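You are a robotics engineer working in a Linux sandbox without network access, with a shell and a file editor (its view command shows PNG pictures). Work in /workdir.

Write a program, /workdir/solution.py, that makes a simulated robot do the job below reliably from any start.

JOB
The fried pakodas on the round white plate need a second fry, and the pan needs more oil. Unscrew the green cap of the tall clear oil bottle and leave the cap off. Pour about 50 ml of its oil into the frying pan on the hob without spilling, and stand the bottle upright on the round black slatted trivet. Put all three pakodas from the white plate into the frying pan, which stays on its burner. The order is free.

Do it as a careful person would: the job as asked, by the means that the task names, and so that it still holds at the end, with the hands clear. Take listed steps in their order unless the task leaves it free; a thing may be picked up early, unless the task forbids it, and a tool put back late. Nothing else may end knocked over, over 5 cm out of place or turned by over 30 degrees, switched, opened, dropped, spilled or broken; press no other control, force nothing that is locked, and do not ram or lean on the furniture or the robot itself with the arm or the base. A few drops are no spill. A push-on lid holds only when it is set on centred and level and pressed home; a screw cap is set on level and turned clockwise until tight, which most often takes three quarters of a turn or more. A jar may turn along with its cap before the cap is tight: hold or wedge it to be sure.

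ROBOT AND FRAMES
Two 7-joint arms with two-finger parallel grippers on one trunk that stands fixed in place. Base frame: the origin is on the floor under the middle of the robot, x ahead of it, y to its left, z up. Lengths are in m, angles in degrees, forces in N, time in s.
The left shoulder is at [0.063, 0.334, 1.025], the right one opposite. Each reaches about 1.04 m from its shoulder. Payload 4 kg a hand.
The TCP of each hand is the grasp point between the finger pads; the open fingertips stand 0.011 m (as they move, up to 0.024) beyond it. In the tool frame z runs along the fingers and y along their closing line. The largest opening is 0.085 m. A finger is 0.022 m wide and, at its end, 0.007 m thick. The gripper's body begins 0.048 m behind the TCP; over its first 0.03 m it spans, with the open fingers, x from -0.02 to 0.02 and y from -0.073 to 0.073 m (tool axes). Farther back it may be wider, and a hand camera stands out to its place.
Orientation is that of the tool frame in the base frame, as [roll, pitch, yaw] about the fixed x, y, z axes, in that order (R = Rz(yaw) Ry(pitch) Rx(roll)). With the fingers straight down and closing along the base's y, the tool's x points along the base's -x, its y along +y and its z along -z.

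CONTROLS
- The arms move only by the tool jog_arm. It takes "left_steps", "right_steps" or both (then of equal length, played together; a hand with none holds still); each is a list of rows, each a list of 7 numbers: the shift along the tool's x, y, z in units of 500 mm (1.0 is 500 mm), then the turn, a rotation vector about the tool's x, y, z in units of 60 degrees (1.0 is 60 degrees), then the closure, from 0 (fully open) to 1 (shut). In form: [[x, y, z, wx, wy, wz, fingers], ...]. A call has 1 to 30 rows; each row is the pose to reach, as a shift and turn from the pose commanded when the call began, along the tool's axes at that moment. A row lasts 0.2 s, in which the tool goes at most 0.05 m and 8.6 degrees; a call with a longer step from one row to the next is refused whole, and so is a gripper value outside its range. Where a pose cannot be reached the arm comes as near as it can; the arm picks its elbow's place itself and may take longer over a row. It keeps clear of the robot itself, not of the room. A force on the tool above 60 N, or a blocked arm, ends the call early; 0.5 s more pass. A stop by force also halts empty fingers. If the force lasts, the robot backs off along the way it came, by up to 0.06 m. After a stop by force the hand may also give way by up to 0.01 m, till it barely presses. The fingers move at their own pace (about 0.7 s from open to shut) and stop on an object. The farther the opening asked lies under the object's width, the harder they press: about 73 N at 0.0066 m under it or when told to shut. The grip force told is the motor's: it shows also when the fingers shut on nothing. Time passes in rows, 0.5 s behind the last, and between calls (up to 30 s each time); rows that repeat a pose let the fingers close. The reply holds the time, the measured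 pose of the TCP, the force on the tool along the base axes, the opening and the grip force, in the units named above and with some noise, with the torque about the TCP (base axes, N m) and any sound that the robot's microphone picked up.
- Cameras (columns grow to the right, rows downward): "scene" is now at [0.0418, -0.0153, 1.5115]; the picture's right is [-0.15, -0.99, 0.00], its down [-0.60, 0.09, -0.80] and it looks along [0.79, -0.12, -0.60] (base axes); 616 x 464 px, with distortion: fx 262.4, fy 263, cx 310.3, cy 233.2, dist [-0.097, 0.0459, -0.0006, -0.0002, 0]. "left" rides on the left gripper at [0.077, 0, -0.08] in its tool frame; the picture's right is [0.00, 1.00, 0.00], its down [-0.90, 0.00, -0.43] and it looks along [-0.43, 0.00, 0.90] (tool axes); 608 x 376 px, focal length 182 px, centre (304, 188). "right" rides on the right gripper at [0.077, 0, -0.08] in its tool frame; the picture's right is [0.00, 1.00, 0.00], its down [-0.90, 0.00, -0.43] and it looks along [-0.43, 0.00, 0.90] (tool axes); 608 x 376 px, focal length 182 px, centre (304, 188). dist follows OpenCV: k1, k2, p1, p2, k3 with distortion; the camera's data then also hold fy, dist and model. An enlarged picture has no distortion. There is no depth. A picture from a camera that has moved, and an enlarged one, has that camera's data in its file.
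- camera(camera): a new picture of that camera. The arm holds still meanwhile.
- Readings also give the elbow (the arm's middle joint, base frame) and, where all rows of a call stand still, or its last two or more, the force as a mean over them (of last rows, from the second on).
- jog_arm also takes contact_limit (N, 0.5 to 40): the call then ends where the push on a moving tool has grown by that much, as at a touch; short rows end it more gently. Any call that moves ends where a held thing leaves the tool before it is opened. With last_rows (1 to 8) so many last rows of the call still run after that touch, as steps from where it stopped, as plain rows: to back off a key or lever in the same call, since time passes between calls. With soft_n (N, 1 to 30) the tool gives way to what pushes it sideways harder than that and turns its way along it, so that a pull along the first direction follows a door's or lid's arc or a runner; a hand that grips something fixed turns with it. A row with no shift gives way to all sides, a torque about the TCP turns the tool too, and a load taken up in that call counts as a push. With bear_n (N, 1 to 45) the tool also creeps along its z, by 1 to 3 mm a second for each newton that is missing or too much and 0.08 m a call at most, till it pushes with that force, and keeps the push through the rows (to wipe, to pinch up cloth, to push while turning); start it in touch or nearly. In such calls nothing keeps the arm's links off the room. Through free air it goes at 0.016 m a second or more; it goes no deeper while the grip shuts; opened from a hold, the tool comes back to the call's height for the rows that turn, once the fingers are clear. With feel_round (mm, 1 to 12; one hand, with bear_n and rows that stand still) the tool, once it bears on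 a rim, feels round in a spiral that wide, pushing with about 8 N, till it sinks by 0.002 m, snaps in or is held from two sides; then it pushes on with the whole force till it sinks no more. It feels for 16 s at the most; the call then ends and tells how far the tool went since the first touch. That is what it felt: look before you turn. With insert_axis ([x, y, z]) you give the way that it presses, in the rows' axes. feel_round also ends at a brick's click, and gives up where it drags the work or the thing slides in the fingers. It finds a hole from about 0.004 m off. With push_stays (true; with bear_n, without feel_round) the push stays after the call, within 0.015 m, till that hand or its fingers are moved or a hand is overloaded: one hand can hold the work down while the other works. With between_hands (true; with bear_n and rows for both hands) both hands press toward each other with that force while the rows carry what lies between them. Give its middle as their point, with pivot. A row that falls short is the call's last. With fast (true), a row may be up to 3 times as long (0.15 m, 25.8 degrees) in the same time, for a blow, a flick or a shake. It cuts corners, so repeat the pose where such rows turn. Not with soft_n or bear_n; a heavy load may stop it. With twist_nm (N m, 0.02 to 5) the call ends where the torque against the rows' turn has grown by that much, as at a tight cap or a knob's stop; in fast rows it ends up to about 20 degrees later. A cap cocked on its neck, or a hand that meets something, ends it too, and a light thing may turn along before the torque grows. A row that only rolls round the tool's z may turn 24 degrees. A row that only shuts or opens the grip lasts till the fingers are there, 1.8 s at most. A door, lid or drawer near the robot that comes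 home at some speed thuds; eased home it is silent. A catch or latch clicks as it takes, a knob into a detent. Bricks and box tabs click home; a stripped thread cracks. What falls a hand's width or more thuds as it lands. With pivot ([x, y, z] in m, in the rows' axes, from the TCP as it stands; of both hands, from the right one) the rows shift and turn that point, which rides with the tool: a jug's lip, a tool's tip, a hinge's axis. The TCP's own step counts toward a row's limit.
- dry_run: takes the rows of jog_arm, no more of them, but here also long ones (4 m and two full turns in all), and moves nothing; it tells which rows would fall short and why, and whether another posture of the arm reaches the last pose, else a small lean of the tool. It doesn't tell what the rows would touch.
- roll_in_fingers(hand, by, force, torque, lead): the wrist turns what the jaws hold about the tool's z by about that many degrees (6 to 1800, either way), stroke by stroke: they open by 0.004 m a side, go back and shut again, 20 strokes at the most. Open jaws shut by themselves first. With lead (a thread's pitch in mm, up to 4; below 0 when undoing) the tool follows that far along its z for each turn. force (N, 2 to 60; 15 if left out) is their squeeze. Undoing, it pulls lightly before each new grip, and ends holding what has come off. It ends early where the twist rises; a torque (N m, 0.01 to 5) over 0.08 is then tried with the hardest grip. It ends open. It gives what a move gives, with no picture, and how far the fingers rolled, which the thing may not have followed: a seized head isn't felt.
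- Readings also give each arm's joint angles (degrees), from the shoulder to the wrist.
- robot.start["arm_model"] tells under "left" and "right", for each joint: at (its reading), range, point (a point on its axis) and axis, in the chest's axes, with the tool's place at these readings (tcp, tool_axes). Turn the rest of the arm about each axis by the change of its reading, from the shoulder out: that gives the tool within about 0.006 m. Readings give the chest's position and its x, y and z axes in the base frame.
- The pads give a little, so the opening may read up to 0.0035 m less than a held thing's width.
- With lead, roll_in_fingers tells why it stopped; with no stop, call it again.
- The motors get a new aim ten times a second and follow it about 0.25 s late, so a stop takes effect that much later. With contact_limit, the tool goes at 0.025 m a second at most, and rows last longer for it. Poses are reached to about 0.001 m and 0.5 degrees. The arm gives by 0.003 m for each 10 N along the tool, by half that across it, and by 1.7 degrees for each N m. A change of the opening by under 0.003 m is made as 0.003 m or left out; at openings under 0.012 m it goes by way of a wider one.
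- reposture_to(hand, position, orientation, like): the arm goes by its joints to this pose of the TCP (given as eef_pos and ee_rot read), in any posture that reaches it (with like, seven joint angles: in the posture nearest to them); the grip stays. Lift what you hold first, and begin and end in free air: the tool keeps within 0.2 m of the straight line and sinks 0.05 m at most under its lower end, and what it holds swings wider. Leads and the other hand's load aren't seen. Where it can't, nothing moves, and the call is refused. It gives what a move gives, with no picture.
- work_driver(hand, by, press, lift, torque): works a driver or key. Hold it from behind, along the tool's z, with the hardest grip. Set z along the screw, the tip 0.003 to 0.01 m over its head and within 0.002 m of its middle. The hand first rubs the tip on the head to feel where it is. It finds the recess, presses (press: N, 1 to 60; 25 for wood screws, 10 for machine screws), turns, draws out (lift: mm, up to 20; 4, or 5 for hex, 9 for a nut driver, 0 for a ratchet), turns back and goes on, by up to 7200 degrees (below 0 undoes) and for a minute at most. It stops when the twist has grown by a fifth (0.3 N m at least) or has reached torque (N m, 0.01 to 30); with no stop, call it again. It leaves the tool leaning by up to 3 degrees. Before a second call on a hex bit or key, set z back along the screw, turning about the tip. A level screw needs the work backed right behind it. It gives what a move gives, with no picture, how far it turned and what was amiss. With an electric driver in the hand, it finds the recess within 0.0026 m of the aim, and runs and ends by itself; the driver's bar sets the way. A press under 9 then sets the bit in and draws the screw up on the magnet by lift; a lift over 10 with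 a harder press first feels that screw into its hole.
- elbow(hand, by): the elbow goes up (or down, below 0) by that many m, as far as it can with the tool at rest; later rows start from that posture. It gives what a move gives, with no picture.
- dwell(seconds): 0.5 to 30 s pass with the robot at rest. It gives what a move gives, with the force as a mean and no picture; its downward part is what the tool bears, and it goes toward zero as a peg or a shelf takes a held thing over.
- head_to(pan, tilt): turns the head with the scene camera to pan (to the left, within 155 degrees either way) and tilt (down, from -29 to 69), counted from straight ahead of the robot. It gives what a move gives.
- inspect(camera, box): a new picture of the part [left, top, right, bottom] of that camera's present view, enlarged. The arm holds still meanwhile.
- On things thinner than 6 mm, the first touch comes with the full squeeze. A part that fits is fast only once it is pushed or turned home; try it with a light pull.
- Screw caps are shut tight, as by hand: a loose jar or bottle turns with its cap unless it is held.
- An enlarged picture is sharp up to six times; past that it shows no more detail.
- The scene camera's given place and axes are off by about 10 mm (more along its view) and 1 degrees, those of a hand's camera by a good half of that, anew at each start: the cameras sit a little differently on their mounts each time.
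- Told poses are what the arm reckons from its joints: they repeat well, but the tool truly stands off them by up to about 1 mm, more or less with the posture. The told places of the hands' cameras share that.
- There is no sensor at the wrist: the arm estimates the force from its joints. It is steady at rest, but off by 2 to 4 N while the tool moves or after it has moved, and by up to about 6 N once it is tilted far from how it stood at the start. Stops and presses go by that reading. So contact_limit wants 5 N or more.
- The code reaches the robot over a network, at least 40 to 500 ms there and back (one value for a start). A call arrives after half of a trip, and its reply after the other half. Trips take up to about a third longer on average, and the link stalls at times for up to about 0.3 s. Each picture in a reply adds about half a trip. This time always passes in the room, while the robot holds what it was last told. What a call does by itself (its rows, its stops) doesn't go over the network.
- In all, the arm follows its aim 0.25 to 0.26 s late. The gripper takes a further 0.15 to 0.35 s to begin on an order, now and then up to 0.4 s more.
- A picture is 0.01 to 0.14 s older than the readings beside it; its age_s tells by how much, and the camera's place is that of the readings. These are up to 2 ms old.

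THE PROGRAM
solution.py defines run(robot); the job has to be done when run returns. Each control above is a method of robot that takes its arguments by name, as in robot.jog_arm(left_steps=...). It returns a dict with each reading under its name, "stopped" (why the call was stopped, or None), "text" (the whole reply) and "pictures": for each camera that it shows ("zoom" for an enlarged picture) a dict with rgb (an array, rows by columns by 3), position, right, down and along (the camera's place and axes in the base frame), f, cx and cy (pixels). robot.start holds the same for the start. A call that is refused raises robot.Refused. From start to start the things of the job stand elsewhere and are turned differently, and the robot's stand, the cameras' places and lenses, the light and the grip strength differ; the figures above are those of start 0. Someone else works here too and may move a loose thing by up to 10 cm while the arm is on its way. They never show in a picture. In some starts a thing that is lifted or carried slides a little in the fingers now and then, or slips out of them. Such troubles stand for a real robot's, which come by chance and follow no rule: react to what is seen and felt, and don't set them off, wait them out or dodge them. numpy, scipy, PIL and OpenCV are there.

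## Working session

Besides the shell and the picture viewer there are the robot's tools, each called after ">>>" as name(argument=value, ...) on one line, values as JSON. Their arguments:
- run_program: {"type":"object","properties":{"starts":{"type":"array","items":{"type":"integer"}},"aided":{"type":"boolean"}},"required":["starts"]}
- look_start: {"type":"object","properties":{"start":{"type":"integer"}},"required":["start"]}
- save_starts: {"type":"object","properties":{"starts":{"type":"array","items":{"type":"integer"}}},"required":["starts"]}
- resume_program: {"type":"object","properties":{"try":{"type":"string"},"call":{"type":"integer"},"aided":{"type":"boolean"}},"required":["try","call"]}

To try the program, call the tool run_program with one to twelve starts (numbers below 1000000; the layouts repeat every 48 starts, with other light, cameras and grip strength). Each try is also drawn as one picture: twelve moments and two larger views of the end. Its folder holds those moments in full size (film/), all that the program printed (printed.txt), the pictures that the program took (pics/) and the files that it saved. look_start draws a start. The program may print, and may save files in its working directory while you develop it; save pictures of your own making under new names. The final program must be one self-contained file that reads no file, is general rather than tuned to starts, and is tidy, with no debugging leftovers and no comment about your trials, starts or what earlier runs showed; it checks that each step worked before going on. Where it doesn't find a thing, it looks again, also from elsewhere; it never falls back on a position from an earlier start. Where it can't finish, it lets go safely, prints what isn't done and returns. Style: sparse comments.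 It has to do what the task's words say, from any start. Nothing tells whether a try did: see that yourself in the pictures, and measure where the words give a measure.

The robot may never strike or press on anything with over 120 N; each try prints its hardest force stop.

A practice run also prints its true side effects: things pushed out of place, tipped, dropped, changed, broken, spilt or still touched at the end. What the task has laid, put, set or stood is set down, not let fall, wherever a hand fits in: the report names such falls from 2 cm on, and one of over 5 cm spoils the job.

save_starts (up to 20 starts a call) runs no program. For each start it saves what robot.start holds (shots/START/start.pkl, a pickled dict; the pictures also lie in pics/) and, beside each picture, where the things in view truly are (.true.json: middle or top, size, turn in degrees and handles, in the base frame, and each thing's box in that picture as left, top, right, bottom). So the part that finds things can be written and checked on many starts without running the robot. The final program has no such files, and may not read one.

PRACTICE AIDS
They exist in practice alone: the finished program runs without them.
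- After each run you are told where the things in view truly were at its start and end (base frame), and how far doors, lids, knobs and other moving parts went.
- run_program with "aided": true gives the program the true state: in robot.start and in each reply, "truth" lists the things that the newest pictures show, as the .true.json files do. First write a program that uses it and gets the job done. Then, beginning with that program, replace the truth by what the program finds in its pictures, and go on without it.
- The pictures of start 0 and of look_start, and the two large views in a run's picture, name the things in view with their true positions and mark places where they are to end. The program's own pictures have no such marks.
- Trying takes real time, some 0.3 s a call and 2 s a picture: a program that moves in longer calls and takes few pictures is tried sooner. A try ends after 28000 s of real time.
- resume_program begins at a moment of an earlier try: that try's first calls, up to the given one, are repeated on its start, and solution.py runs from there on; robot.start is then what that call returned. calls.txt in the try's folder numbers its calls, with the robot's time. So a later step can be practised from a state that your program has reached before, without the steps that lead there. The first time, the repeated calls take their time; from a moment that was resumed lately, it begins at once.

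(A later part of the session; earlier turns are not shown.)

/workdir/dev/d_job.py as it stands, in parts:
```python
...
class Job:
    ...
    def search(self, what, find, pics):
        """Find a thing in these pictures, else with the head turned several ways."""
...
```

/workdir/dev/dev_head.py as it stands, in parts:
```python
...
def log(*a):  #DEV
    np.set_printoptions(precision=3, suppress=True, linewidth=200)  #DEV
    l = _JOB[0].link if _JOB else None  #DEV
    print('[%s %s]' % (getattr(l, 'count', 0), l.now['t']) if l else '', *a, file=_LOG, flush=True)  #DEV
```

>>> run_program(starts=[15,21,63,103,33,36,69,1,5,6,30,45], aided=true)

```text
start 15: the program ran to its end; ended at 671 s after 333 calls; force stops 0; side effects: none; picture: runs/034_start15/film.png
truly, at the start (base frame, m): sunflower oil bottle middle [0.435, -0.448, 1.006], turned -157.0 degrees; frying pan middle [0.754, -0.126, 0.948], turned -114.0 degrees; trivet top [0.438, -0.259, 0.888], turned -110.0 degrees; pakoda middle [0.435, 0.27, 0.889], turned -90.0 degrees; pakoda middle [0.435, 0.19, 0.888], turned -90.0 degrees; pakoda middle [0.5, 0.23, 0.889], turned -90.0 degrees; lid middle [0.435, -0.448, 1.137], turned -156.0 degrees; trivet middle [0.438, -0.259, 0.879], turned -110.0 degrees; side plate middle [0.46, 0.23, 0.88], turned -90.0 degrees
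truly, at the end (base frame, m): sunflower oil bottle middle [0.435, -0.448, 1.006], turned -157.0 degrees; frying pan middle [0.754, -0.126, 0.948], turned -114.0 degrees; trivet top [0.438, -0.259, 0.888], turned -110.0 degrees; pakoda middle [0.756, -0.031, 0.933], turned -24.0 degrees; pakoda middle [0.819, -0.031, 0.932], turned -19.0 degrees; pakoda middle [0.79, -0.084, 0.933], turned -31.0 degrees; side plate middle [0.46, 0.23, 0.88], turned -90.0 degrees; lid middle [0.435, -0.448, 1.137], turned -156.0 degrees; batter bowl middle [0.73, 0.405, 0.911], turned -90.0 degrees; trivet middle [0.438, -0.259, 0.879], turned -110.0 degrees; large burner crown middle [0.776, -0.037, 0.895], turned -90.0 degrees
truly, parts that move: top drawer slides from 0 (shut) to 475 (open) mm: 0 at the start, 0 to 0 on the way, 0 at the end; front left knob turns from 0 (shut) to 160 (open) degrees: 160 at the start, 160 to 160 on the way, 160 at the end; back left knob turns from 0 (shut) to 160 (open) degrees: 0 at the start, 0 to 0 on the way, 0 at the end; left hob cupboard door turns from 0 (shut) to 108 (open) degrees: 0 at the start, 0 to 0 on the way, 0 at the end

start 21: the program ran to its end; ended at 646 s after 365 calls; force stops 0; side effects: none; picture: runs/034_start21/film.png
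truly, at the start (base frame, m): sunflower oil bottle middle [0.346, -0.367, 1.006], turned 167.0 degrees; frying pan middle [0.754, -0.176, 0.948], turned -114.0 degrees; trivet top [0.452, -0.158, 0.888], turned -174.0 degrees; pakoda middle [0.435, 0.22, 0.889], turned -90.0 degrees; pakoda middle [0.435, 0.14, 0.888], turned -90.0 degrees; pakoda middle [0.5, 0.18, 0.889], turned -90.0 degrees; lid middle [0.346, -0.367, 1.137], turned 167.0 degrees; trivet middle [0.452, -0.158, 0.879], turned -174.0 degrees; side plate middle [0.46, 0.18, 0.88], turned -90.0 degrees
truly, at the end (base frame, m): sunflower oil bottle middle [0.346, -0.367, 1.006], turned 167.0 degrees; frying pan middle [0.754, -0.176, 0.948], turned -114.0 degrees; trivet top [0.452, -0.158, 0.888], turned -174.0 degrees; pakoda middle [0.756, -0.078, 0.933], turned -26.0 degrees; pakoda middle [0.822, -0.084, 0.932], turned -22.0 degrees; pakoda middle [0.79, -0.135, 0.933], turned -39.0 degrees; side plate middle [0.459, 0.18, 0.88], turned -90.0 degrees; lid middle [0.346, -0.367, 1.137], turned 167.0 degrees; batter bowl middle [0.73, 0.355, 0.911], turned -90.0 degrees; trivet middle [0.452, -0.158, 0.879], turned -174.0 degrees; large burner crown middle [0.776, -0.087, 0.895], turned -90.0 degrees
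truly, parts that move: top drawer slides from 0 (shut) to 475 (open) mm: 0 at the start, 0 to 0 on the way, 0 at the end; front left knob turns from 0 (shut) to 160 (open) degrees: 160 at the start, 160 to 160 on the way, 160 at the end; left hob cupboard door turns from 0 (shut) to 108 (open) degrees: 0 at the start, 0 to 0 on the way, 0 at the end

start 63: the program ran to its end; ended at 602 s after 332 calls; force stops 0; side effects: none; picture: runs/034_start63/film.png
truly, at the start (base frame, m): sunflower oil bottle middle [0.435, -0.448, 1.006], turned -157.0 degrees; frying pan middle [0.754, -0.126, 0.948], turned -114.0 degrees; trivet top [0.438, -0.259, 0.888], turned -110.0 degrees; pakoda middle [0.435, 0.27, 0.889], turned -90.0 degrees; pakoda middle [0.435, 0.19, 0.888], turned -90.0 degrees; pakoda middle [0.5, 0.23, 0.889], turned -90.0 degrees; lid middle [0.435, -0.448, 1.137], turned -156.0 degrees; trivet middle [0.438, -0.259, 0.879], turned -110.0 degrees; side plate middle [0.46, 0.23, 0.88], turned -90.0 degrees
truly, at the end (base frame, m): sunflower oil bottle middle [0.435, -0.448, 1.006], turned -157.0 degrees; frying pan middle [0.754, -0.126, 0.948], turned -114.0 degrees; trivet top [0.438, -0.259, 0.888], turned -110.0 degrees; pakoda middle [0.823, -0.032, 0.933], turned -23.0 degrees; pakoda middle [0.762, -0.034, 0.932], turned -20.0 degrees; pakoda middle [0.794, -0.086, 0.933], turned -31.0 degrees; side plate middle [0.46, 0.23, 0.88], turned -90.0 degrees; lid middle [0.435, -0.448, 1.137], turned -156.0 degrees; batter bowl middle [0.73, 0.405, 0.911], turned -90.0 degrees; trivet middle [0.438, -0.259, 0.879], turned -110.0 degrees; large burner crown middle [0.776, -0.037, 0.895], turned -90.0 degrees
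truly, parts that move: top drawer slides from 0 (shut) to 475 (open) mm: 0 at the start, 0 to 0 on the way, 0 at the end; front left knob turns from 0 (shut) to 160 (open) degrees: 160 at the start, 160 to 160 on the way, 160 at the end; back left knob turns from 0 (shut) to 160 (open) degrees: 0 at the start, 0 to 0 on the way, 0 at the end; left hob cupboard door turns from 0 (shut) to 108 (open) degrees: 0 at the start, 0 to 0 on the way, 0 at the end

start 103: the program ran to its end; ended at 591 s after 326 calls; force stops 0; side effects: none; picture: runs/034_start103/film.png
truly, at the start (base frame, m): sunflower oil bottle middle [0.509, -0.381, 1.006], turned 179.0 degrees; frying pan middle [0.754, -0.126, 0.948], turned -114.0 degrees; trivet top [0.483, -0.07, 0.888], turned 155.0 degrees; pakoda middle [0.435, 0.27, 0.889], turned -90.0 degrees; pakoda middle [0.435, 0.19, 0.888], turned -90.0 degrees; pakoda middle [0.5, 0.23, 0.889], turned -90.0 degrees; lid middle [0.509, -0.381, 1.137], turned 179.0 degrees; side plate middle [0.46, 0.23, 0.88], turned -90.0 degrees; trivet middle [0.483, -0.07, 0.879], turned 155.0 degrees
truly, at the end (base frame, m): sunflower oil bottle middle [0.509, -0.381, 1.006], turned 179.0 degrees; frying pan middle [0.754, -0.126, 0.948], turned -114.0 degrees; trivet top [0.483, -0.07, 0.888], turned 155.0 degrees; pakoda middle [0.759, -0.033, 0.933], turned -22.0 degrees; pakoda middle [0.821, -0.035, 0.932], turned -20.0 degrees; pakoda middle [0.794, -0.087, 0.933], turned -37.0 degrees; side plate middle [0.46, 0.229, 0.88], turned -90.0 degrees; trivet middle [0.483, -0.07, 0.879], turned 155.0 degrees; batter bowl middle [0.73, 0.405, 0.911], turned -90.0 degrees; large burner crown middle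 [0.776, -0.037, 0.895], turned -90.0 degrees
truly, parts that move: top drawer slides from 0 (shut) to 475 (open) mm: 0 at the start, 0 to 0 on the way, 0 at the end; front left knob turns from 0 (shut) to 160 (open) degrees: 160 at the start, 160 to 160 on the way, 160 at the end; left hob cupboard door turns from 0 (shut) to 108 (open) degrees: 0 at the start, 0 to 0 on the way, 0 at the end

start 33: the program ran to its end; ended at 607 s after 339 calls; force stops 0; side effects: none; picture: runs/034_start33/film.png
truly, at the start (base frame, m): sunflower oil bottle middle [0.355, -0.407, 1.006], turned 57.0 degrees; frying pan middle [0.754, -0.076, 0.948], turned -114.0 degrees; trivet top [0.476, -0.221, 0.888], turned 21.0 degrees; pakoda middle [0.435, 0.32, 0.889], turned -90.0 degrees; pakoda middle [0.435, 0.24, 0.888], turned -90.0 degrees; pakoda middle [0.5, 0.28, 0.889], turned -90.0 degrees; lid middle [0.355, -0.407, 1.137], turned 57.0 degrees; trivet middle [0.476, -0.221, 0.879], turned 21.0 degrees; side plate middle [0.46, 0.28, 0.88], turned -90.0 degrees
truly, at the end (base frame, m): sunflower oil bottle middle [0.355, -0.407, 1.006], turned 57.0 degrees; frying pan middle [0.754, -0.076, 0.948], turned -114.0 degrees; trivet top [0.476, -0.221, 0.888], turned 21.0 degrees; pakoda middle [0.752, 0.017, 0.933], turned -21.0 degrees; pakoda middle [0.818, 0.021, 0.932], turned -18.0 degrees; pakoda middle [0.791, -0.036, 0.933], turned -29.0 degrees; side plate middle [0.458, 0.278, 0.88], turned -92.0 degrees; lid middle [0.355, -0.407, 1.137], turned 57.0 degrees; batter bowl middle [0.73, 0.455, 0.911], turned -90.0 degrees; trivet middle [0.476, -0.221, 0.879], turned 21.0 degrees; large burner crown middle [0.776, 0.013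, 0.895], turned -90.0 degrees
truly, parts that move: top drawer slides from 0 (shut) to 475 (open) mm: 0 at the start, 0 to 0 on the way, 0 at the end; left hob cupboard door turns from 0 (shut) to 108 (open) degrees: 0 at the start, 0 to 0 on the way, 0 at the end; front left knob turns from 0 (shut) to 160 (open) degrees: 160 at the start, 160 to 160 on the way, 160 at the end

start 36: the program ran to its end; ended at 620 s after 319 calls; force stops 0; side effects: none; picture: runs/034_start36/film.png
truly, at the start (base frame, m): sunflower oil bottle middle [0.564, -0.453, 1.006], turned -72.0 degrees; frying pan middle [0.854, -0.176, 0.948], turned -114.0 degrees; trivet top [0.581, -0.123, 0.888], turned -113.0 degrees; pakoda middle [0.535, 0.22, 0.889], turned -90.0 degrees; pakoda middle [0.535, 0.14, 0.888], turned -90.0 degrees; pakoda middle [0.6, 0.18, 0.889], turned -90.0 degrees; lid middle [0.564, -0.453, 1.137], turned -72.0 degrees; side plate middle [0.56, 0.18, 0.88], turned -90.0 degrees
truly, at the end (base frame, m): sunflower oil bottle middle [0.564, -0.453, 1.006], turned -72.0 degrees; frying pan middle [0.854, -0.176, 0.948], turned -114.0 degrees; trivet top [0.581, -0.123, 0.888], turned -113.0 degrees; pakoda middle [0.861, -0.082, 0.933], turned -19.0 degrees; pakoda middle [0.921, -0.078, 0.932], turned -9.0 degrees; pakoda middle [0.897, -0.133, 0.932], turned -24.0 degrees; side plate middle [0.56, 0.18, 0.88], turned -90.0 degrees; trivet middle [0.581, -0.123, 0.879], turned -113.0 degrees; batter bowl middle [0.83, 0.355, 0.911], turned -90.0 degrees; lid middle [0.564, -0.453, 1.137], turned -72.0 degrees; large burner crown middle [0.876, -0.087, 0.895], turned -90.0 degrees
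truly, parts that move: top drawer slides from 0 (shut) to 475 (open) mm: 0 at the start, 0 to 0 on the way, 0 at the end; front left knob turns from 0 (shut) to 160 (open) degrees: 160 at the start, 160 to 160 on the way, 160 at the end; left hob cupboard door turns from 0 (shut) to 108 (open) degrees: 0 at the start, 0 to 0 on the way, 0 at the end

start 69: the program ran to its end; ended at 621 s after 361 calls; force stops 0; side effects: none; picture: runs/034_start69/film.png
truly, at the start (base frame, m): sunflower oil bottle middle [0.346, -0.367, 1.006], turned 167.0 degrees; frying pan middle [0.754, -0.176, 0.948], turned -114.0 degrees; trivet top [0.452, -0.158, 0.888], turned -174.0 degrees; pakoda middle [0.435, 0.22, 0.889], turned -90.0 degrees; pakoda middle [0.435, 0.14, 0.888], turned -90.0 degrees; pakoda middle [0.5, 0.18, 0.889], turned -90.0 degrees; lid middle [0.346, -0.367, 1.137], turned 167.0 degrees; side plate middle [0.46, 0.18, 0.88], turned -90.0 degrees; trivet middle [0.452, -0.158, 0.879], turned -174.0 degrees
truly, at the end (base frame, m): sunflower oil bottle middle [0.346, -0.367, 1.006], turned 167.0 degrees; frying pan middle [0.754, -0.176, 0.948], turned -114.0 degrees; trivet top [0.452, -0.158, 0.888], turned -174.0 degrees; pakoda middle [0.761, -0.081, 0.933], turned -25.0 degrees; pakoda middle [0.819, -0.082, 0.932], turned -22.0 degrees; pakoda middle [0.791, -0.135, 0.933], turned -34.0 degrees; side plate middle [0.46, 0.18, 0.88], turned -90.0 degrees; lid middle [0.346, -0.367, 1.137], turned 167.0 degrees; batter bowl middle [0.73, 0.355, 0.911], turned -90.0 degrees; trivet middle [0.452, -0.158, 0.879], turned -174.0 degrees; large burner crown middle [0.776, -0.087, 0.895], turned -90.0 degrees
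truly, parts that move: top drawer slides from 0 (shut) to 475 (open) mm: 0 at the start, 0 to 0 on the way, 0 at the end; front left knob turns from 0 (shut) to 160 (open) degrees: 160 at the start, 160 to 160 on the way, 160 at the end; left hob cupboard door turns from 0 (shut) to 108 (open) degrees: 0 at the start, 0 to 0 on the way, 0 at the end

start 1: the program ran to its end; ended at 590 s after 346 calls; force stops 0; side effects: none; picture: runs/034_start1/film.png
truly, at the start (base frame, m): sunflower oil bottle middle [0.449, -0.299, 1.006], turned 147.0 degrees; frying pan middle [0.804, -0.126, 0.948], turned -114.0 degrees; trivet top [0.471, -0.018, 0.888], turned -108.0 degrees; pakoda middle [0.485, 0.27, 0.889], turned -90.0 degrees; pakoda middle [0.485, 0.19, 0.888], turned -90.0 degrees; pakoda middle [0.55, 0.23, 0.889], turned -90.0 degrees; lid middle [0.449, -0.299, 1.137], turned 147.0 degrees; side plate middle [0.51, 0.23, 0.88], turned -90.0 degrees; trivet middle [0.471, -0.018, 0.879], turned -108.0 degrees
truly, at the end (base frame, m): sunflower oil bottle middle [0.449, -0.299, 1.006], turned 147.0 degrees; frying pan middle [0.804, -0.126, 0.948], turned -114.0 degrees; trivet top [0.471, -0.018, 0.888], turned -108.0 degrees; pakoda middle [0.809, -0.034, 0.933], turned -18.0 degrees; pakoda middle [0.869, -0.033, 0.932], turned -15.0 degrees; pakoda middle [0.845, -0.086, 0.932], turned -28.0 degrees; side plate middle [0.51, 0.229, 0.88], turned -90.0 degrees; lid middle [0.449, -0.299, 1.137], turned 147.0 degrees; trivet middle [0.471, -0.018, 0.879], turned -108.0 degrees; batter bowl middle [0.78, 0.405, 0.911], turned -90.0 degrees; large burner crown middle [0.826, -0.037, 0.895], turned -90.0 degrees
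truly, parts that move: top drawer slides from 0 (shut) to 475 (open) mm: 0 at the start, 0 to 0 on the way, 0 at the end; front left knob turns from 0 (shut) to 160 (open) degrees: 160 at the start, 160 to 160 on the way, 160 at the end; left hob cupboard door turns from 0 (shut) to 108 (open) degrees: 0 at the start, 0 to 0 on the way, 0 at the end

start 5: the program ran to its end; ended at 605 s after 359 calls; force stops 0; side effects: none; picture: runs/034_start5/film.png
truly, at the start (base frame, m): sunflower oil bottle middle [0.549, -0.44, 1.006], turned 31.0 degrees; frying pan middle [0.804, -0.176, 0.948], turned -114.0 degrees; trivet top [0.514, -0.198, 0.888], turned 71.0 degrees; pakoda middle [0.485, 0.22, 0.889], turned -90.0 degrees; pakoda middle [0.485, 0.14, 0.888], turned -90.0 degrees; pakoda middle [0.55, 0.18, 0.889], turned -90.0 degrees; lid middle [0.549, -0.44, 1.137], turned 31.0 degrees; side plate middle [0.51, 0.18, 0.88], turned -90.0 degrees
truly, at the end (base frame, m): sunflower oil bottle middle [0.549, -0.44, 1.006], turned 31.0 degrees; frying pan middle [0.804, -0.176, 0.948], turned -114.0 degrees; trivet top [0.514, -0.198, 0.888], turned 71.0 degrees; pakoda middle [0.807, -0.08, 0.933], turned -22.0 degrees; pakoda middle [0.869, -0.082, 0.932], turned -12.0 degrees; pakoda middle [0.846, -0.14, 0.933], turned -62.0 degrees; side plate middle [0.51, 0.18, 0.88], turned -90.0 degrees; batter bowl middle [0.78, 0.355, 0.911], turned -90.0 degrees; lid middle [0.549, -0.44, 1.137], turned 31.0 degrees; trivet middle [0.514, -0.198, 0.879], turned 71.0 degrees; large burner crown middle [0.826, -0.087, 0.895], turned -90.0 degrees
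truly, parts that move: top drawer slides from 0 (shut) to 475 (open) mm: 0 at the start, 0 to 0 on the way, 0 at the end; front left knob turns from 0 (shut) to 160 (open) degrees: 160 at the start, 160 to 160 on the way, 160 at the end; left hob cupboard door turns from 0 (shut) to 108 (open) degrees: 0 at the start, 0 to 0 on the way, 0 at the end

start 6: the program ran to its end; ended at 734 s after 364 calls; force stops 0; side effects: none; picture: runs/034_start6/film.png
truly, at the start (base frame, m): sunflower oil bottle middle [0.647, -0.511, 1.006], turned -68.0 degrees; frying pan middle [0.854, -0.176, 0.948], turned -114.0 degrees; trivet top [0.595, -0.267, 0.888], turned -177.0 degrees; pakoda middle [0.535, 0.22, 0.889], turned -90.0 degrees; pakoda middle [0.535, 0.14, 0.888], turned -90.0 degrees; pakoda middle [0.6, 0.18, 0.889], turned -90.0 degrees; lid middle [0.647, -0.511, 1.137], turned -68.0 degrees; side plate middle [0.56, 0.18, 0.88], turned -90.0 degrees
truly, at the end (base frame, m): sunflower oil bottle middle [0.647, -0.511, 1.006], turned -68.0 degrees; frying pan middle [0.854, -0.175, 0.948], turned -114.0 degrees; trivet top [0.595, -0.267, 0.888], turned -177.0 degrees; pakoda middle [0.865, -0.083, 0.933], turned -18.0 degrees; pakoda middle [0.925, -0.08, 0.932], turned -9.0 degrees; pakoda middle [0.901, -0.135, 0.932], turned -28.0 degrees; side plate middle [0.56, 0.18, 0.88], turned -90.0 degrees; batter bowl middle [0.83, 0.355, 0.911], turned -90.0 degrees; lid middle [0.647, -0.511, 1.137], turned -68.0 degrees; large burner crown middle [0.876, -0.087, 0.895], turned -90.0 degrees
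truly, parts that move: top drawer slides from 0 (shut) to 475 (open) mm: 0 at the start, 0 to 0 on the way, 0 at the end; front left knob turns from 0 (shut) to 160 (open) degrees: 160 at the start, 160 to 160 on the way, 160 at the end; back left knob turns from 0 (shut) to 160 (open) degrees: 0 at the start, 0 to 0 on the way, 0 at the end; left hob cupboard door turns from 0 (shut) to 108 (open) degrees: 0 at the start, 0 to 0 on the way, 0 at the end

start 30: the program ran to its end; ended at 644 s after 345 calls; force stops 0; side effects: none; picture: runs/034_start30/film.png
truly, at the start (base frame, m): sunflower oil bottle middle [0.574, -0.466, 1.006], turned -38.0 degrees; frying pan middle [0.854, -0.126, 0.948], turned -114.0 degrees; trivet top [0.528, -0.073, 0.888], turned -82.0 degrees; pakoda middle [0.535, 0.27, 0.889], turned -90.0 degrees; pakoda middle [0.535, 0.19, 0.888], turned -90.0 degrees; pakoda middle [0.6, 0.23, 0.889], turned -90.0 degrees; lid middle [0.574, -0.466, 1.137], turned -38.0 degrees; trivet middle [0.528, -0.073, 0.879], turned -82.0 degrees
truly, at the end (base frame, m): sunflower oil bottle middle [0.574, -0.466, 1.006], turned -38.0 degrees; frying pan middle [0.854, -0.126, 0.948], turned -114.0 degrees; trivet top [0.528, -0.073, 0.888], turned -82.0 degrees; pakoda middle [0.929, -0.044, 0.933], turned 145.0 degrees; pakoda middle [0.54, 0.187, 0.888], turned -103.0 degrees; pakoda middle [0.899, -0.087, 0.932], turned -23.0 degrees; side plate middle [0.563, 0.23, 0.88], turned -91.0 degrees; lid middle [0.574, -0.466, 1.137], turned -38.0 degrees; trivet middle [0.528, -0.073, 0.879], turned -82.0 degrees; batter bowl middle [0.83, 0.405, 0.911], turned -90.0 degrees; large burner crown middle [0.876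, -0.037, 0.895], turned -90.0 degrees
truly, parts that move: top drawer slides from 0 (shut) to 475 (open) mm: 0 at the start, 0 to 0 on the way, 0 at the end; front left knob turns from 0 (shut) to 160 (open) degrees: 160 at the start, 160 to 160 on the way, 160 at the end; back left knob turns from 0 (shut) to 160 (open) degrees: 0 at the start, 0 to 0 on the way, 0 at the end; left hob cupboard door turns from 0 (shut) to 108 (open) degrees: 0 at the start, 0 to 0 on the way, 0 at the end

start 45: the program ran to its end; ended at 701 s after 382 calls; force stops 0; side effects: none; picture: runs/034_start45/film.png
truly, at the start (base frame, m): sunflower oil bottle middle [0.545, -0.22, 1.006], turned 114.0 degrees; frying pan middle [0.854, -0.076, 0.948], turned -114.0 degrees; trivet top [0.538, -0.036, 0.888], turned 107.0 degrees; pakoda middle [0.535, 0.32, 0.889], turned -90.0 degrees; pakoda middle [0.535, 0.24, 0.888], turned -90.0 degrees; pakoda middle [0.6, 0.28, 0.889], turned -90.0 degrees; lid middle [0.545, -0.22, 1.137], turned 114.0 degrees; trivet middle [0.538, -0.036, 0.879], turned 107.0 degrees
truly, at the end (base frame, m): sunflower oil bottle middle [0.545, -0.22, 1.006], turned 114.0 degrees; frying pan middle [0.854, -0.076, 0.948], turned -114.0 degrees; trivet top [0.538, -0.036, 0.888], turned 107.0 degrees; pakoda middle [0.925, 0.009, 0.933], turned 149.0 degrees; pakoda middle [0.856, 0.013, 0.932], turned -13.0 degrees; pakoda middle [0.899, -0.036, 0.932], turned -21.0 degrees; side plate middle [0.559, 0.279, 0.88], turned -91.0 degrees; lid middle [0.545, -0.22, 1.137], turned 114.0 degrees; trivet middle [0.538, -0.036, 0.879], turned 107.0 degrees; batter bowl middle [0.83, 0.455, 0.911], turned -90.0 degrees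; large burner crown middle [0.876, 0.013, 0.895], turned -90.0 degrees
truly, parts that move: top drawer slides from 0 (shut) to 475 (open) mm: 0 at the start, 0 to 0 on the way, 0 at the end; left hob cupboard door turns from 0 (shut) to 108 (open) degrees: 0 at the start, 0 to 0 on the way, 0 at the end; front left knob turns from 0 (shut) to 160 (open) degrees: 160 at the start, 160 to 160 on the way, 160 at the end
```

```bash
cd /workdir; cat > dev/an34.py <<'E'
import re,glob,sys,numpy as np
b=sys.argv[1]
N=P=J=0
for f in sorted(glob.glob(f'runs/{b}_start*/log.txt')):
    print(f); cur=[]; tries=0
    for l in open(f):
        if 'lump yaw' in l:
            if cur: print('  ',*cur)
            m=re.search(r'yaw (\S+) width (\S+).*err mm \[(.*?)\] true .*\] (\S+) (\S+)',l); cur=['y%s/%s w%.1f:'%(m[1],m[4],float(m[2])*1000)]; N+=1
        elif ' gap ' in l: tries+=1
        elif 'MOVED' in l: cur.append('MOVED')
        elif 'PASS' in l:
            r=eval(l.split('PASS')[1].replace('np.float64','')); P+=1; J+=not r[3]
            cur.append('%s%.1f>%.1f/%.1f%s'%("'"*(tries-1),r[0],r[1],r[2],'' if r[3] else ' JAM(%.0f,%.0f)'%(r[4],r[5]))); tries=0
        elif re.search('lifted|carried|back|over pan',l) and '!' not in l:
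            m=re.search(r'(lifted|carried|back|over pan) (\S+) (\S+)',l); cur.append('%s%s'%(m[1][0],m[3]))
        elif 'release' in l: cur.append('r'+l.split()[-1])
        elif 'FAILED' in l or 'Trace' in l or 'NOT DONE' in l: cur.append(l.strip()[-60:])
        elif '!' in l and 'as much as was asked' not in l: cur.append('!'+l.split('!')[1].strip()[:90])
    print('  ',*cur)
print(N,P,J)
E
python3 dev/an34.py 034
```

```text
runs/034_start1/log.txt
   y-80/-90.0 w29.8: 29.9>29.9/0.1 28.1>28.9/2.7 l2.1 c2.0 b2.3
   y-80/-86.0 w29.7: 29.9>29.9/0.4 28.1>28.9/2.9 l2.7 c3.1 b2.8
   y-80/-87.0 w29.7: 29.9>29.9/0.3 28.3>28.9/1.8 '27.3>28.3/4.9 l4.4 o4.8 r4.6
   y-79/-90.0 w32.9: 33.3>33.3/0.0 32.0>32.0/0.6 ''30.4>30.4/0.1 28.3>28.3/0.6 26.5>27.6/3.5 l3.3 c3.2 b3.8
   y-83/-79.0 w33.0: 33.5>33.5/0.1 31.7>31.7/0.5 30.4>30.7/0.2 28.9>28.9/0.4 27.6>28.1/0.4 26.0>27.3/5.8 JAM(12,5) 26.8>27.6/3.1 l2.9 c2.0 b2.4
   y-83/-82.0 w32.7: 32.5>32.5/0.0 31.2>31.2/0.1 29.9>29.9/0.1 28.1>28.1/0.2 26.0>27.6/5.2 JAM(11,1) 26.8>27.6/2.1 26.5>27.3/3.6 l3.6 o4.2 r3.5
   y-89/-90.0 w30.8: 31.2>31.2/0.3 '29.9>30.4/0.2 28.1>28.1/0.1 26.8>27.6/1.7 ''''''26.5>27.3/3.4 l3.4 c2.8 b3.1
   y-89/-92.0 w30.9: 30.7>30.7/0.4 28.9>29.1/0.4 ''27.6>28.1/0.2 26.0>27.3/5.1 l5.1 o4.5 r4.9
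runs/034_start103/log.txt
   y-81/-90.0 w28.2: 28.3>28.8/1.7 27.6>28.8/4.1 l4.2 c3.5 b3.4
   y-81/-88.0 w28.1: 28.1>28.8/2.5 27.1>28.3/4.5 l4.0 c3.9 b4.4
   y-73/-88.0 w27.7: '27.6>28.3/3.2 l2.6 o3.2 r3.1
   y-81/-90.0 w30.8: 31.3>31.3/0.3 '''''29.7>29.9/0.5 28.8>28.8/0.1 26.9>27.1/2.8 l2.5 c2.8 b2.5
   y-81/-82.0 w30.8: 30.8>30.8/0.1 29.7>29.7/0.3 28.3>28.3/0.0 26.5>27.1/4.1 l3.9 c3.8 b4.3
   y-81/-81.0 w30.6: 30.4>30.4/0.4 29.2>29.7/0.3 27.6>27.6/1.0 26.9>27.6/3.6 l2.9 o3.0 r3.5
   y-90/-90.0 w29.2: 29.7>29.7/0.6 28.3>28.8/0.1 26.5>27.6/3.1 l2.5 c3.2 b2.6
   y-98/-93.0 w30.0: 30.4>30.4/0.3 29.2>29.7/0.0 27.6>28.1/1.1 26.9>27.6/1.8 25.5>27.1/4.9 l4.9 c4.9 b5.2
   y-98/-101.0 w30.1: 30.4>30.4/0.1 29.2>29.2/0.1 28.1>28.1/0.2 26.0>27.1/3.8 l3.8 o4.7 r3.9
runs/034_start15/log.txt
   y-81/-90.0 w30.4: 30.8>30.8/0.0 28.8>29.2/0.7 28.0>28.8/3.0 l2.7 c2.8 b2.0
   y-81/-88.0 w30.4: 30.4>30.4/0.6 29.2>29.6/0.0 27.2>28.8/5.0 l4.0 c4.5 b4.7
   y-81/-88.0 w30.1: 30.4>30.4/0.7 29.2>29.6/0.1 28.0>28.8/2.7 l2.8 o2.0 r2.4
   y-81/-90.0 w33.0: 33.2>33.2/0.1 31.2>31.6/0.4 29.6>29.6/0.4 28.4>28.4/0.0 26.4>27.2/3.6 l3.3 c3.8 b3.5
   y-81/-81.0 w33.4: 33.2>33.2/0.1 31.2>31.2/0.1 30.0>30.0/0.2 28.8>28.8/0.2 26.8>27.6/2.7 l1.9 c2.2 b2.3
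   y-80/-82.0 w33.2: 33.6>33.6/0.0 31.6>32.0/0.3 30.0>30.0/0.2 28.8>28.8/0.3 26.8>27.6/2.2 26.4>27.6/3.6 l4.1 o4.1 r3.8
   y-90/-90.0 w31.2: 31.2>31.2/0.1 29.2>29.2/0.3 27.2>28.0/1.5 26.4>27.6/3.2 l3.3 c2.5 b3.0
   y-90/-92.0 w31.3: 31.2>31.6/0.0 29.2>29.2/0.3 27.2>27.6/0.4 25.6>26.4/2.8 JAM(12,2) 26.0>26.8/2.6 JAM(12,1) 26.4>27.2/3.3 l3.3 o3.4 r3.6
runs/034_start21/log.txt
   y-79/-90.0 w30.1: 30.3>30.3/0.2 28.6>28.9/1.8 27.9>28.9/2.5 27.2>28.6/5.5 l5.8 c5.5 b5.2
   y-79/-86.0 w30.5: 30.3>30.3/0.1 28.6>29.2/1.8 27.5>28.9/3.5 l3.1 c3.4 b2.9
   y-71/-86.0 w30.1: 30.3>30.3/0.2 28.6>28.9/2.1 27.5>28.6/4.0 l3.0 o3.2 r3.1
   y-79/-90.0 w33.8: 34.0>34.0/0.1 32.0>32.0/0.0 '29.9>29.9/0.7 28.6>28.6/0.0 26.5>27.5/3.5 l3.7 c3.7 b3.4
   y-83/-81.0 w33.3: 33.3>33.3/0.1 MOVED '31.6>31.6/0.1 30.3>30.3/0.1 28.6>28.6/0.0 ''26.9>27.5/3.1 l2.3 c3.3 b2.7
   y-91/-83.0 w33.3: 33.3>33.3/0.0 31.3>31.3/0.1 29.6>29.6/0.2 27.5>27.9/0.9 '''25.8>27.2/5.7 JAM(12,2) MOVED '26.5>27.2/4.2 l4.4 o4.0 r4.5
   y-89/-91.0 w30.9: 31.3>31.3/0.5 30.3>30.3/0.0 28.6>28.6/0.1 MOVED '26.9>27.5/2.4 26.5>27.2/3.8 l3.7 c3.7 b3.3
   y-97/-94.0 w31.7: 32.0>32.0/0.0 29.9>30.3/0.5 28.9>28.9/0.7 27.9>27.9/0.8 26.9>27.5/2.2 26.5>26.9/3.3 JAM(12,5) 27.5>27.9/1.3 26.9>27.5/3.1 l2.3 o2.7 r2.5
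runs/034_start30/log.txt
   y-83/-90.0 w29.2: 29.2>29.2/0.1 27.4>28.4/5.0 l4.5 c4.0 b3.9
   y-83/-89.0 w29.3: 29.2>29.2/0.5 ''28.1>28.8/2.0 27.7>28.8/3.4 l3.2 c3.2 b4.2
   y-79/-89.0 w29.3: 29.2>29.5/0.0 27.4>28.8/4.2 l4.0 o3.8 r3.9
   y-101/-90.0 w32.6: 32.4>32.4/0.1 31.3>31.3/0.2 30.2>30.2/0.4 28.4>28.4/0.5 '''''27.4>27.7/2.1 26.3>27.7/3.1 l3.2 c2.8 b3.3
   y-98/-97.0 w30.5: 30.2>30.2/0.0 28.4>28.4/0.5 26.6>27.7/2.5 26.3>28.8/11.5 l3.7 c3.3 b3.5
   y78/-103.0 w30.6: ''30.2>30.2/0.2 ''28.4>28.4/0.3 ''26.6>27.7/2.0 25.6>28.1/11.2 l0.7 [231 432.7] PICK FAILED
   y-97/-97.0 w30.7: 30.2>30.2/0.5 28.4>28.4/0.1 26.3>27.7/3.2 l3.4 c3.5 b2.9
   y78/-102.0 w30.7: ''''''31.3>31.3/0.1 29.2>29.5/0.3 27.4>27.7/0.8 25.6>28.8/12.7 l11.0 c10.3 b10.7
   y74/-106.0 w30.5: '30.2>30.2/0.1 28.4>28.4/0.1 26.3>27.7/2.7 l2.5 o2.4 r2.6
runs/034_start33/log.txt
   y-71/-90.0 w30.8: 31.3>31.3/0.1 29.2>30.0/1.9 28.4>29.2/2.4 27.5>28.9/7.4 l0.2 [45 85.2] PICK FAILED
   y-91/-102.0 w31.3: 31.3>31.3/0.0 29.2>29.2/0.6 27.5>28.9/3.7 l3.5 c3.2 b3.7
   y-91/-98.0 w30.8: 30.5>30.5/0.2 29.2>29.7/0.1 27.5>28.9/4.5 l4.0 o3.7 r4.1
   y-98/-90.0 w35.2: 35.6>35.6/0.0 34.3>34.3/0.0 32.4>32.4/0.0 30.5>30.5/0.5 29.2>29.2/0.2 28.1>28.4/1.0 27.3>27.5/2.0 26.5>27.3/3.4 l3.7 c3.8 b3.9
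   y-79/-98.0 w34.9: 35.1>35.1/0.3 34.0>34.0/0.9 33.2>33.2/0.4 32.1>32.4/0.2 30.5>30.5/0.2 29.2>29.2/0.1 27.5>28.1/2.0 JAM(12,4) ''28.1>28.4/1.6 JAM(11,4) 29.2>29.2/0.1 [228 415.8] PICK FAILED
   y-98/-97.0 w35.1: 34.8>34.8/0.1 32.7>32.7/0.1 30.8>30.8/0.0 '''29.2>29.7/0.3 27.5>27.5/1.5 26.7>27.5/3.2 l3.1 o3.4 r3.7
   y-91/-92.0 w32.8: 33.2>33.2/0.1 31.3>31.3/0.6 MOVED '''''30.0>30.5/0.9 29.2>29.2/0.1 27.3>27.5/1.4 26.5>27.3/3.6 l3.4 o3.5 r3.3
runs/034_start36/log.txt
   y-80/-90.0 w30.6: 30.4>30.4/0.4 29.3>29.6/0.0 27.6>28.9/3.8 l3.6 c4.2 b3.6
   y-80/-86.0 w30.6: 30.8>30.8/0.0 28.9>29.3/0.6 27.9>28.9/3.4 l2.7 c2.2 b2.7
   y-100/-86.0 w31.3: 31.2>31.2/0.0 29.3>29.3/0.0 27.2>28.9/4.2 l4.5 o3.6 r4.3
   y-99/-90.0 w33.9: 34.4>34.4/0.0 32.5>32.5/0.0 31.2>31.2/0.1 29.3>29.6/0.7 28.3>28.3/0.4 26.4>27.2/3.6 l3.7 c3.1 b3.6
   y-79/-100.0 w33.9: 34.4>34.4/0.1 33.3>33.3/0.1 '31.9>31.9/0.2 30.0>30.0/0.5 '28.3>28.9/0.2 26.8>27.6/2.9 JAM(9,0) 27.2>27.6/2.3 26.4>27.6/3.6 l4.3 c3.6 b3.9
   y-82/-76.0 w33.3: 33.3>33.3/0.0 31.2>31.5/0.3 29.6>29.6/0.6 28.3>28.3/0.4 26.4>27.6/4.2 JAM(10,-1) 27.2>27.6/2.3 26.4>27.6/4.0 l4.1 o3.4 r3.7
   y-90/-90.0 w31.2: 31.2>31.5/0.2 29.3>29.6/0.3 '27.6>27.9/0.9 26.8>27.6/2.5 26.0>27.2/3.8 l3.7 o4.3 r3.7
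runs/034_start45/log.txt
   y-82/-90.0 w31.1: 31.2>31.2/0.1 29.3>29.3/0.1 ''28.1>28.8/2.1 27.6>28.8/3.8 l3.4 c3.8 b4.0
   y-74/-88.0 w31.3: 31.6>31.6/0.1 29.5>30.0/0.2 28.3>28.8/1.2 27.6>28.3/3.0 l2.8 c2.9 b2.7
   y-74/-86.0 w30.9: ''''30.4>30.4/0.0 28.3>28.8/1.8 27.1>28.3/3.6 l3.8 o4.4 r4.4
   y-79/-90.0 w34.5: 34.3>34.3/0.0 32.4>32.4/0.1 30.4>30.4/0.4 29.3>29.5/0.3 27.6>28.1/1.1 26.4>27.1/5.0 JAM(10,-2) 27.1>27.6/2.5 26.4>27.1/3.3 l3.4 c3.6 b3.6
   y79/-96.0 w32.4: 31.9>31.9/0.0 30.4>30.4/0.4 29.3>29.5/0.5 28.3>28.3/0.0 26.4>27.6/3.7 l3.9 c3.7 b3.1
   y79/-101.0 w32.5: 32.4>32.4/0.0 30.4>30.4/0.3 ''28.8>28.8/0.3 '26.8>27.6/1.9 26.0>27.1/3.7 l3.6 o3.8 r4.2
   y-55/-81.0 w34.7: 34.8>34.8/0.0 32.9>32.9/0.0 30.7>30.7/0.2 29.5>29.5/0.0 27.6>28.1/2.2 JAM(12,4) 28.1>28.3/1.6 JAM(11,3) 29.3>29.3/0.0 28.1>28.3/1.4 27.1>27.6/1.8 JAM(12,4) [330 609.9] PICK FAILED
   y-78/-77.0 w34.1: 34.3>34.3/0.1 32.4>32.4/0.1 30.4>30.4/0.5 28.8>28.8/0.0 26.8>27.6/2.3 26.0>27.1/5.5 l5.4 o4.7 r5.3
runs/034_start5/log.txt
   y-81/-90.0 w30.3: 30.4>30.4/0.3 29.3>29.5/0.2 27.6>28.8/3.7 l3.5 c3.6 b3.4
   y-73/-88.0 w30.3: 30.4>30.4/0.9 29.5>29.5/0.4 28.3>28.8/0.7 26.8>28.1/5.2 l5.4 c5.2 b6.2
   y-53/-87.0 w31.6: 31.2>31.2/0.0 29.3>30.0/2.0 28.8>29.5/3.3 l2.3 o2.2 r1.3
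   y-78/-93.0 w34.3: 34.0>34.0/0.1 32.4>32.9/0.2 30.4>30.7/0.1 28.8>28.8/0.7 27.6>28.1/0.7 26.0>26.8/4.2 JAM(13,2) 26.4>27.1/3.7 l3.3 c4.2 b3.2
   y-70/-80.0 w33.5: 33.1>33.1/0.1 31.2>31.2/0.4 ''30.0>30.4/0.7 '28.3>28.3/0.2 26.8>27.6/2.4 26.4>27.6/3.9 l4.7 c3.7 b4.0
   y-61/-67.0 w33.7: ''33.6>33.6/0.1 31.6>31.6/0.2 29.5>29.5/0.2 27.6>28.1/0.7 26.0>26.8/3.4 JAM(13,0) 26.4>27.6/2.9 l3.5 o3.7 r3.4
   y-91/-90.0 w31.8: 31.9>32.4/0.0 30.0>30.4/0.3 28.3>28.3/0.1 26.4>27.1/3.7 l3.4 c3.4 b3.6
   y-91/-94.0 w31.8: '31.6>31.6/0.1 29.5>29.5/0.3 27.6>28.1/0.1 26.0>27.1/5.0 JAM(6,-3) 26.4>27.6/2.6 26.0>27.1/4.1 l4.5 o4.6 r4.1
runs/034_start6/log.txt
   y-80/-90.0 w30.2: 30.7>30.7/0.0 28.9>29.1/0.9 27.6>28.9/4.0 l3.8 c4.1 b3.7
   y-80/-86.0 w30.3: 30.7>30.7/0.1 28.9>29.1/1.1 28.1>28.9/2.9 l2.8 c3.2 b3.0
   y-80/-86.0 w30.5: 30.4>30.4/0.6 28.9>29.1/0.6 ''''''28.1>28.9/2.9 l2.8 o2.8 r2.1
   y-82/-90.0 w33.5: 33.3>33.3/0.1 '31.7>31.7/0.2 '29.9>29.9/0.1 28.1>28.3/0.0 26.0>27.3/3.9 JAM(11,5) 26.8>27.6/2.8 l2.3 c2.8 b2.7
   y-90/-82.0 w33.2: 33.3>33.3/0.1 31.2>31.2/0.0 29.1>29.1/0.1 27.6>28.1/1.5 26.8>27.6/3.4 l3.0 c2.8 b2.7
   y-82/-88.0 w33.2: 33.3>33.3/0.1 31.2>31.2/0.1 29.1>29.6/0.5 27.6>27.6/1.0 26.8>27.6/3.2 l3.4 o3.3 r2.9
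   y-90/-90.0 w31.8: ''''''32.5>32.5/0.1 31.2>31.2/0.0 29.1>29.1/0.2 27.3>28.1/2.1 26.8>27.6/2.1 26.0>27.6/3.9 JAM(6,3) 26.8>27.6/2.6 26.0>26.8/2.2 JAM(12,7) [312 633.5] PICK FAILED
   y-97/-93.0 w32.3: 32.5>32.5/0.0 30.4>30.7/0.4 '''''28.9>28.9/0.4 27.6>28.1/0.6 26.0>27.3/5.1 l4.2 o4.8 r5.1
runs/034_start63/log.txt
   y-81/-90.0 w29.6: 30.0>30.0/0.3 28.0>28.8/2.6 27.6>28.8/4.2 l4.0 c3.6 b3.5
   y-81/-87.0 w29.8: 29.6>29.6/0.1 27.6>28.8/4.0 l3.5 c2.5 b3.4
   y-81/-87.0 w29.8: '''''29.6>29.6/0.0 27.6>28.8/3.3 l3.5 o3.8 r4.0
   y-81/-90.0 w32.4: 32.0>32.4/0.1 30.0>30.4/0.9 29.2>29.2/1.0 28.4>28.4/0.1 27.2>27.6/1.9 26.4>27.6/3.5 l3.2 c3.2 b3.7
   y-97/-97.0 w31.2: 31.2>31.2/0.1 29.2>29.2/0.6 ''28.0>28.4/0.2 26.4>27.2/3.6 l3.3 c4.0 b3.4
   y-101/-103.0 w31.4: 31.2>31.6/0.2 29.2>29.6/0.3 27.2>28.0/1.4 26.4>27.2/2.8 l2.8 o3.1 r3.0
   y-81/-82.0 w32.5: 32.4>32.4/0.6 30.8>30.8/0.1 28.8>28.8/0.4 26.8>27.6/3.5 JAM(11,1) 27.2>28.0/1.1 25.6>26.4/3.4 JAM(13,3) 26.0>27.2/4.8 l4.3 c4.0 b4.7
   y-80/-81.0 w32.6: ''32.8>32.8/0.0 30.8>31.2/0.5 29.2>29.2/0.5 28.0>28.0/0.4 26.0>27.6/4.7 l4.9 o5.0 r4.7
runs/034_start69/log.txt
   y-79/-90.0 w30.0: 30.0>30.4/0.2 28.4>28.8/2.0 27.6>28.8/4.4 l3.5 c3.6 b4.2
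   y-71/-86.0 w29.4: 29.2>29.2/0.3 27.2>28.4/4.5 l4.2 c3.7 b3.6
   y-79/-85.0 w29.8: 30.0>30.0/0.1 28.0>28.8/2.6 27.2>28.4/5.3 l5.3 o5.8 r5.2
   y-99/-90.0 w33.2: 32.8>32.8/0.0 30.8>30.8/0.0 28.8>29.2/0.3 27.2>27.6/1.6 26.0>27.2/4.9 l4.3 c4.9 b4.9
   y-99/-100.0 w32.8: 32.8>32.8/0.1 30.8>30.8/0.7 30.0>30.0/0.2 28.8>28.8/0.1 26.8>27.6/2.4 26.4>27.2/4.5 l4.5 c4.5 b4.1
   y-99/-100.0 w32.5: 32.4>32.4/0.0 31.2>31.2/0.1 29.2>29.2/0.4 '27.2>27.6/1.8 26.0>26.8/3.8 JAM(12,0) 26.4>27.2/4.2 l3.4 o3.5 r3.8
   y-89/-90.0 w30.9: 31.2>31.2/0.3 29.2>29.2/0.2 27.2>28.0/1.8 26.0>27.2/3.8 l4.2 c3.9 b3.7
   y-101/-92.0 w31.9: 32.0>32.0/0.0 30.0>30.0/0.2 28.0>28.4/0.2 26.0>27.2/4.3 l4.0 c3.9 b4.1
   y-101/-104.0 w31.6: 32.0>32.0/0.0 30.0>30.0/0.3 28.0>28.0/0.3 26.0>27.2/3.4 l3.8 o3.4 r3.7
97 434 23
```

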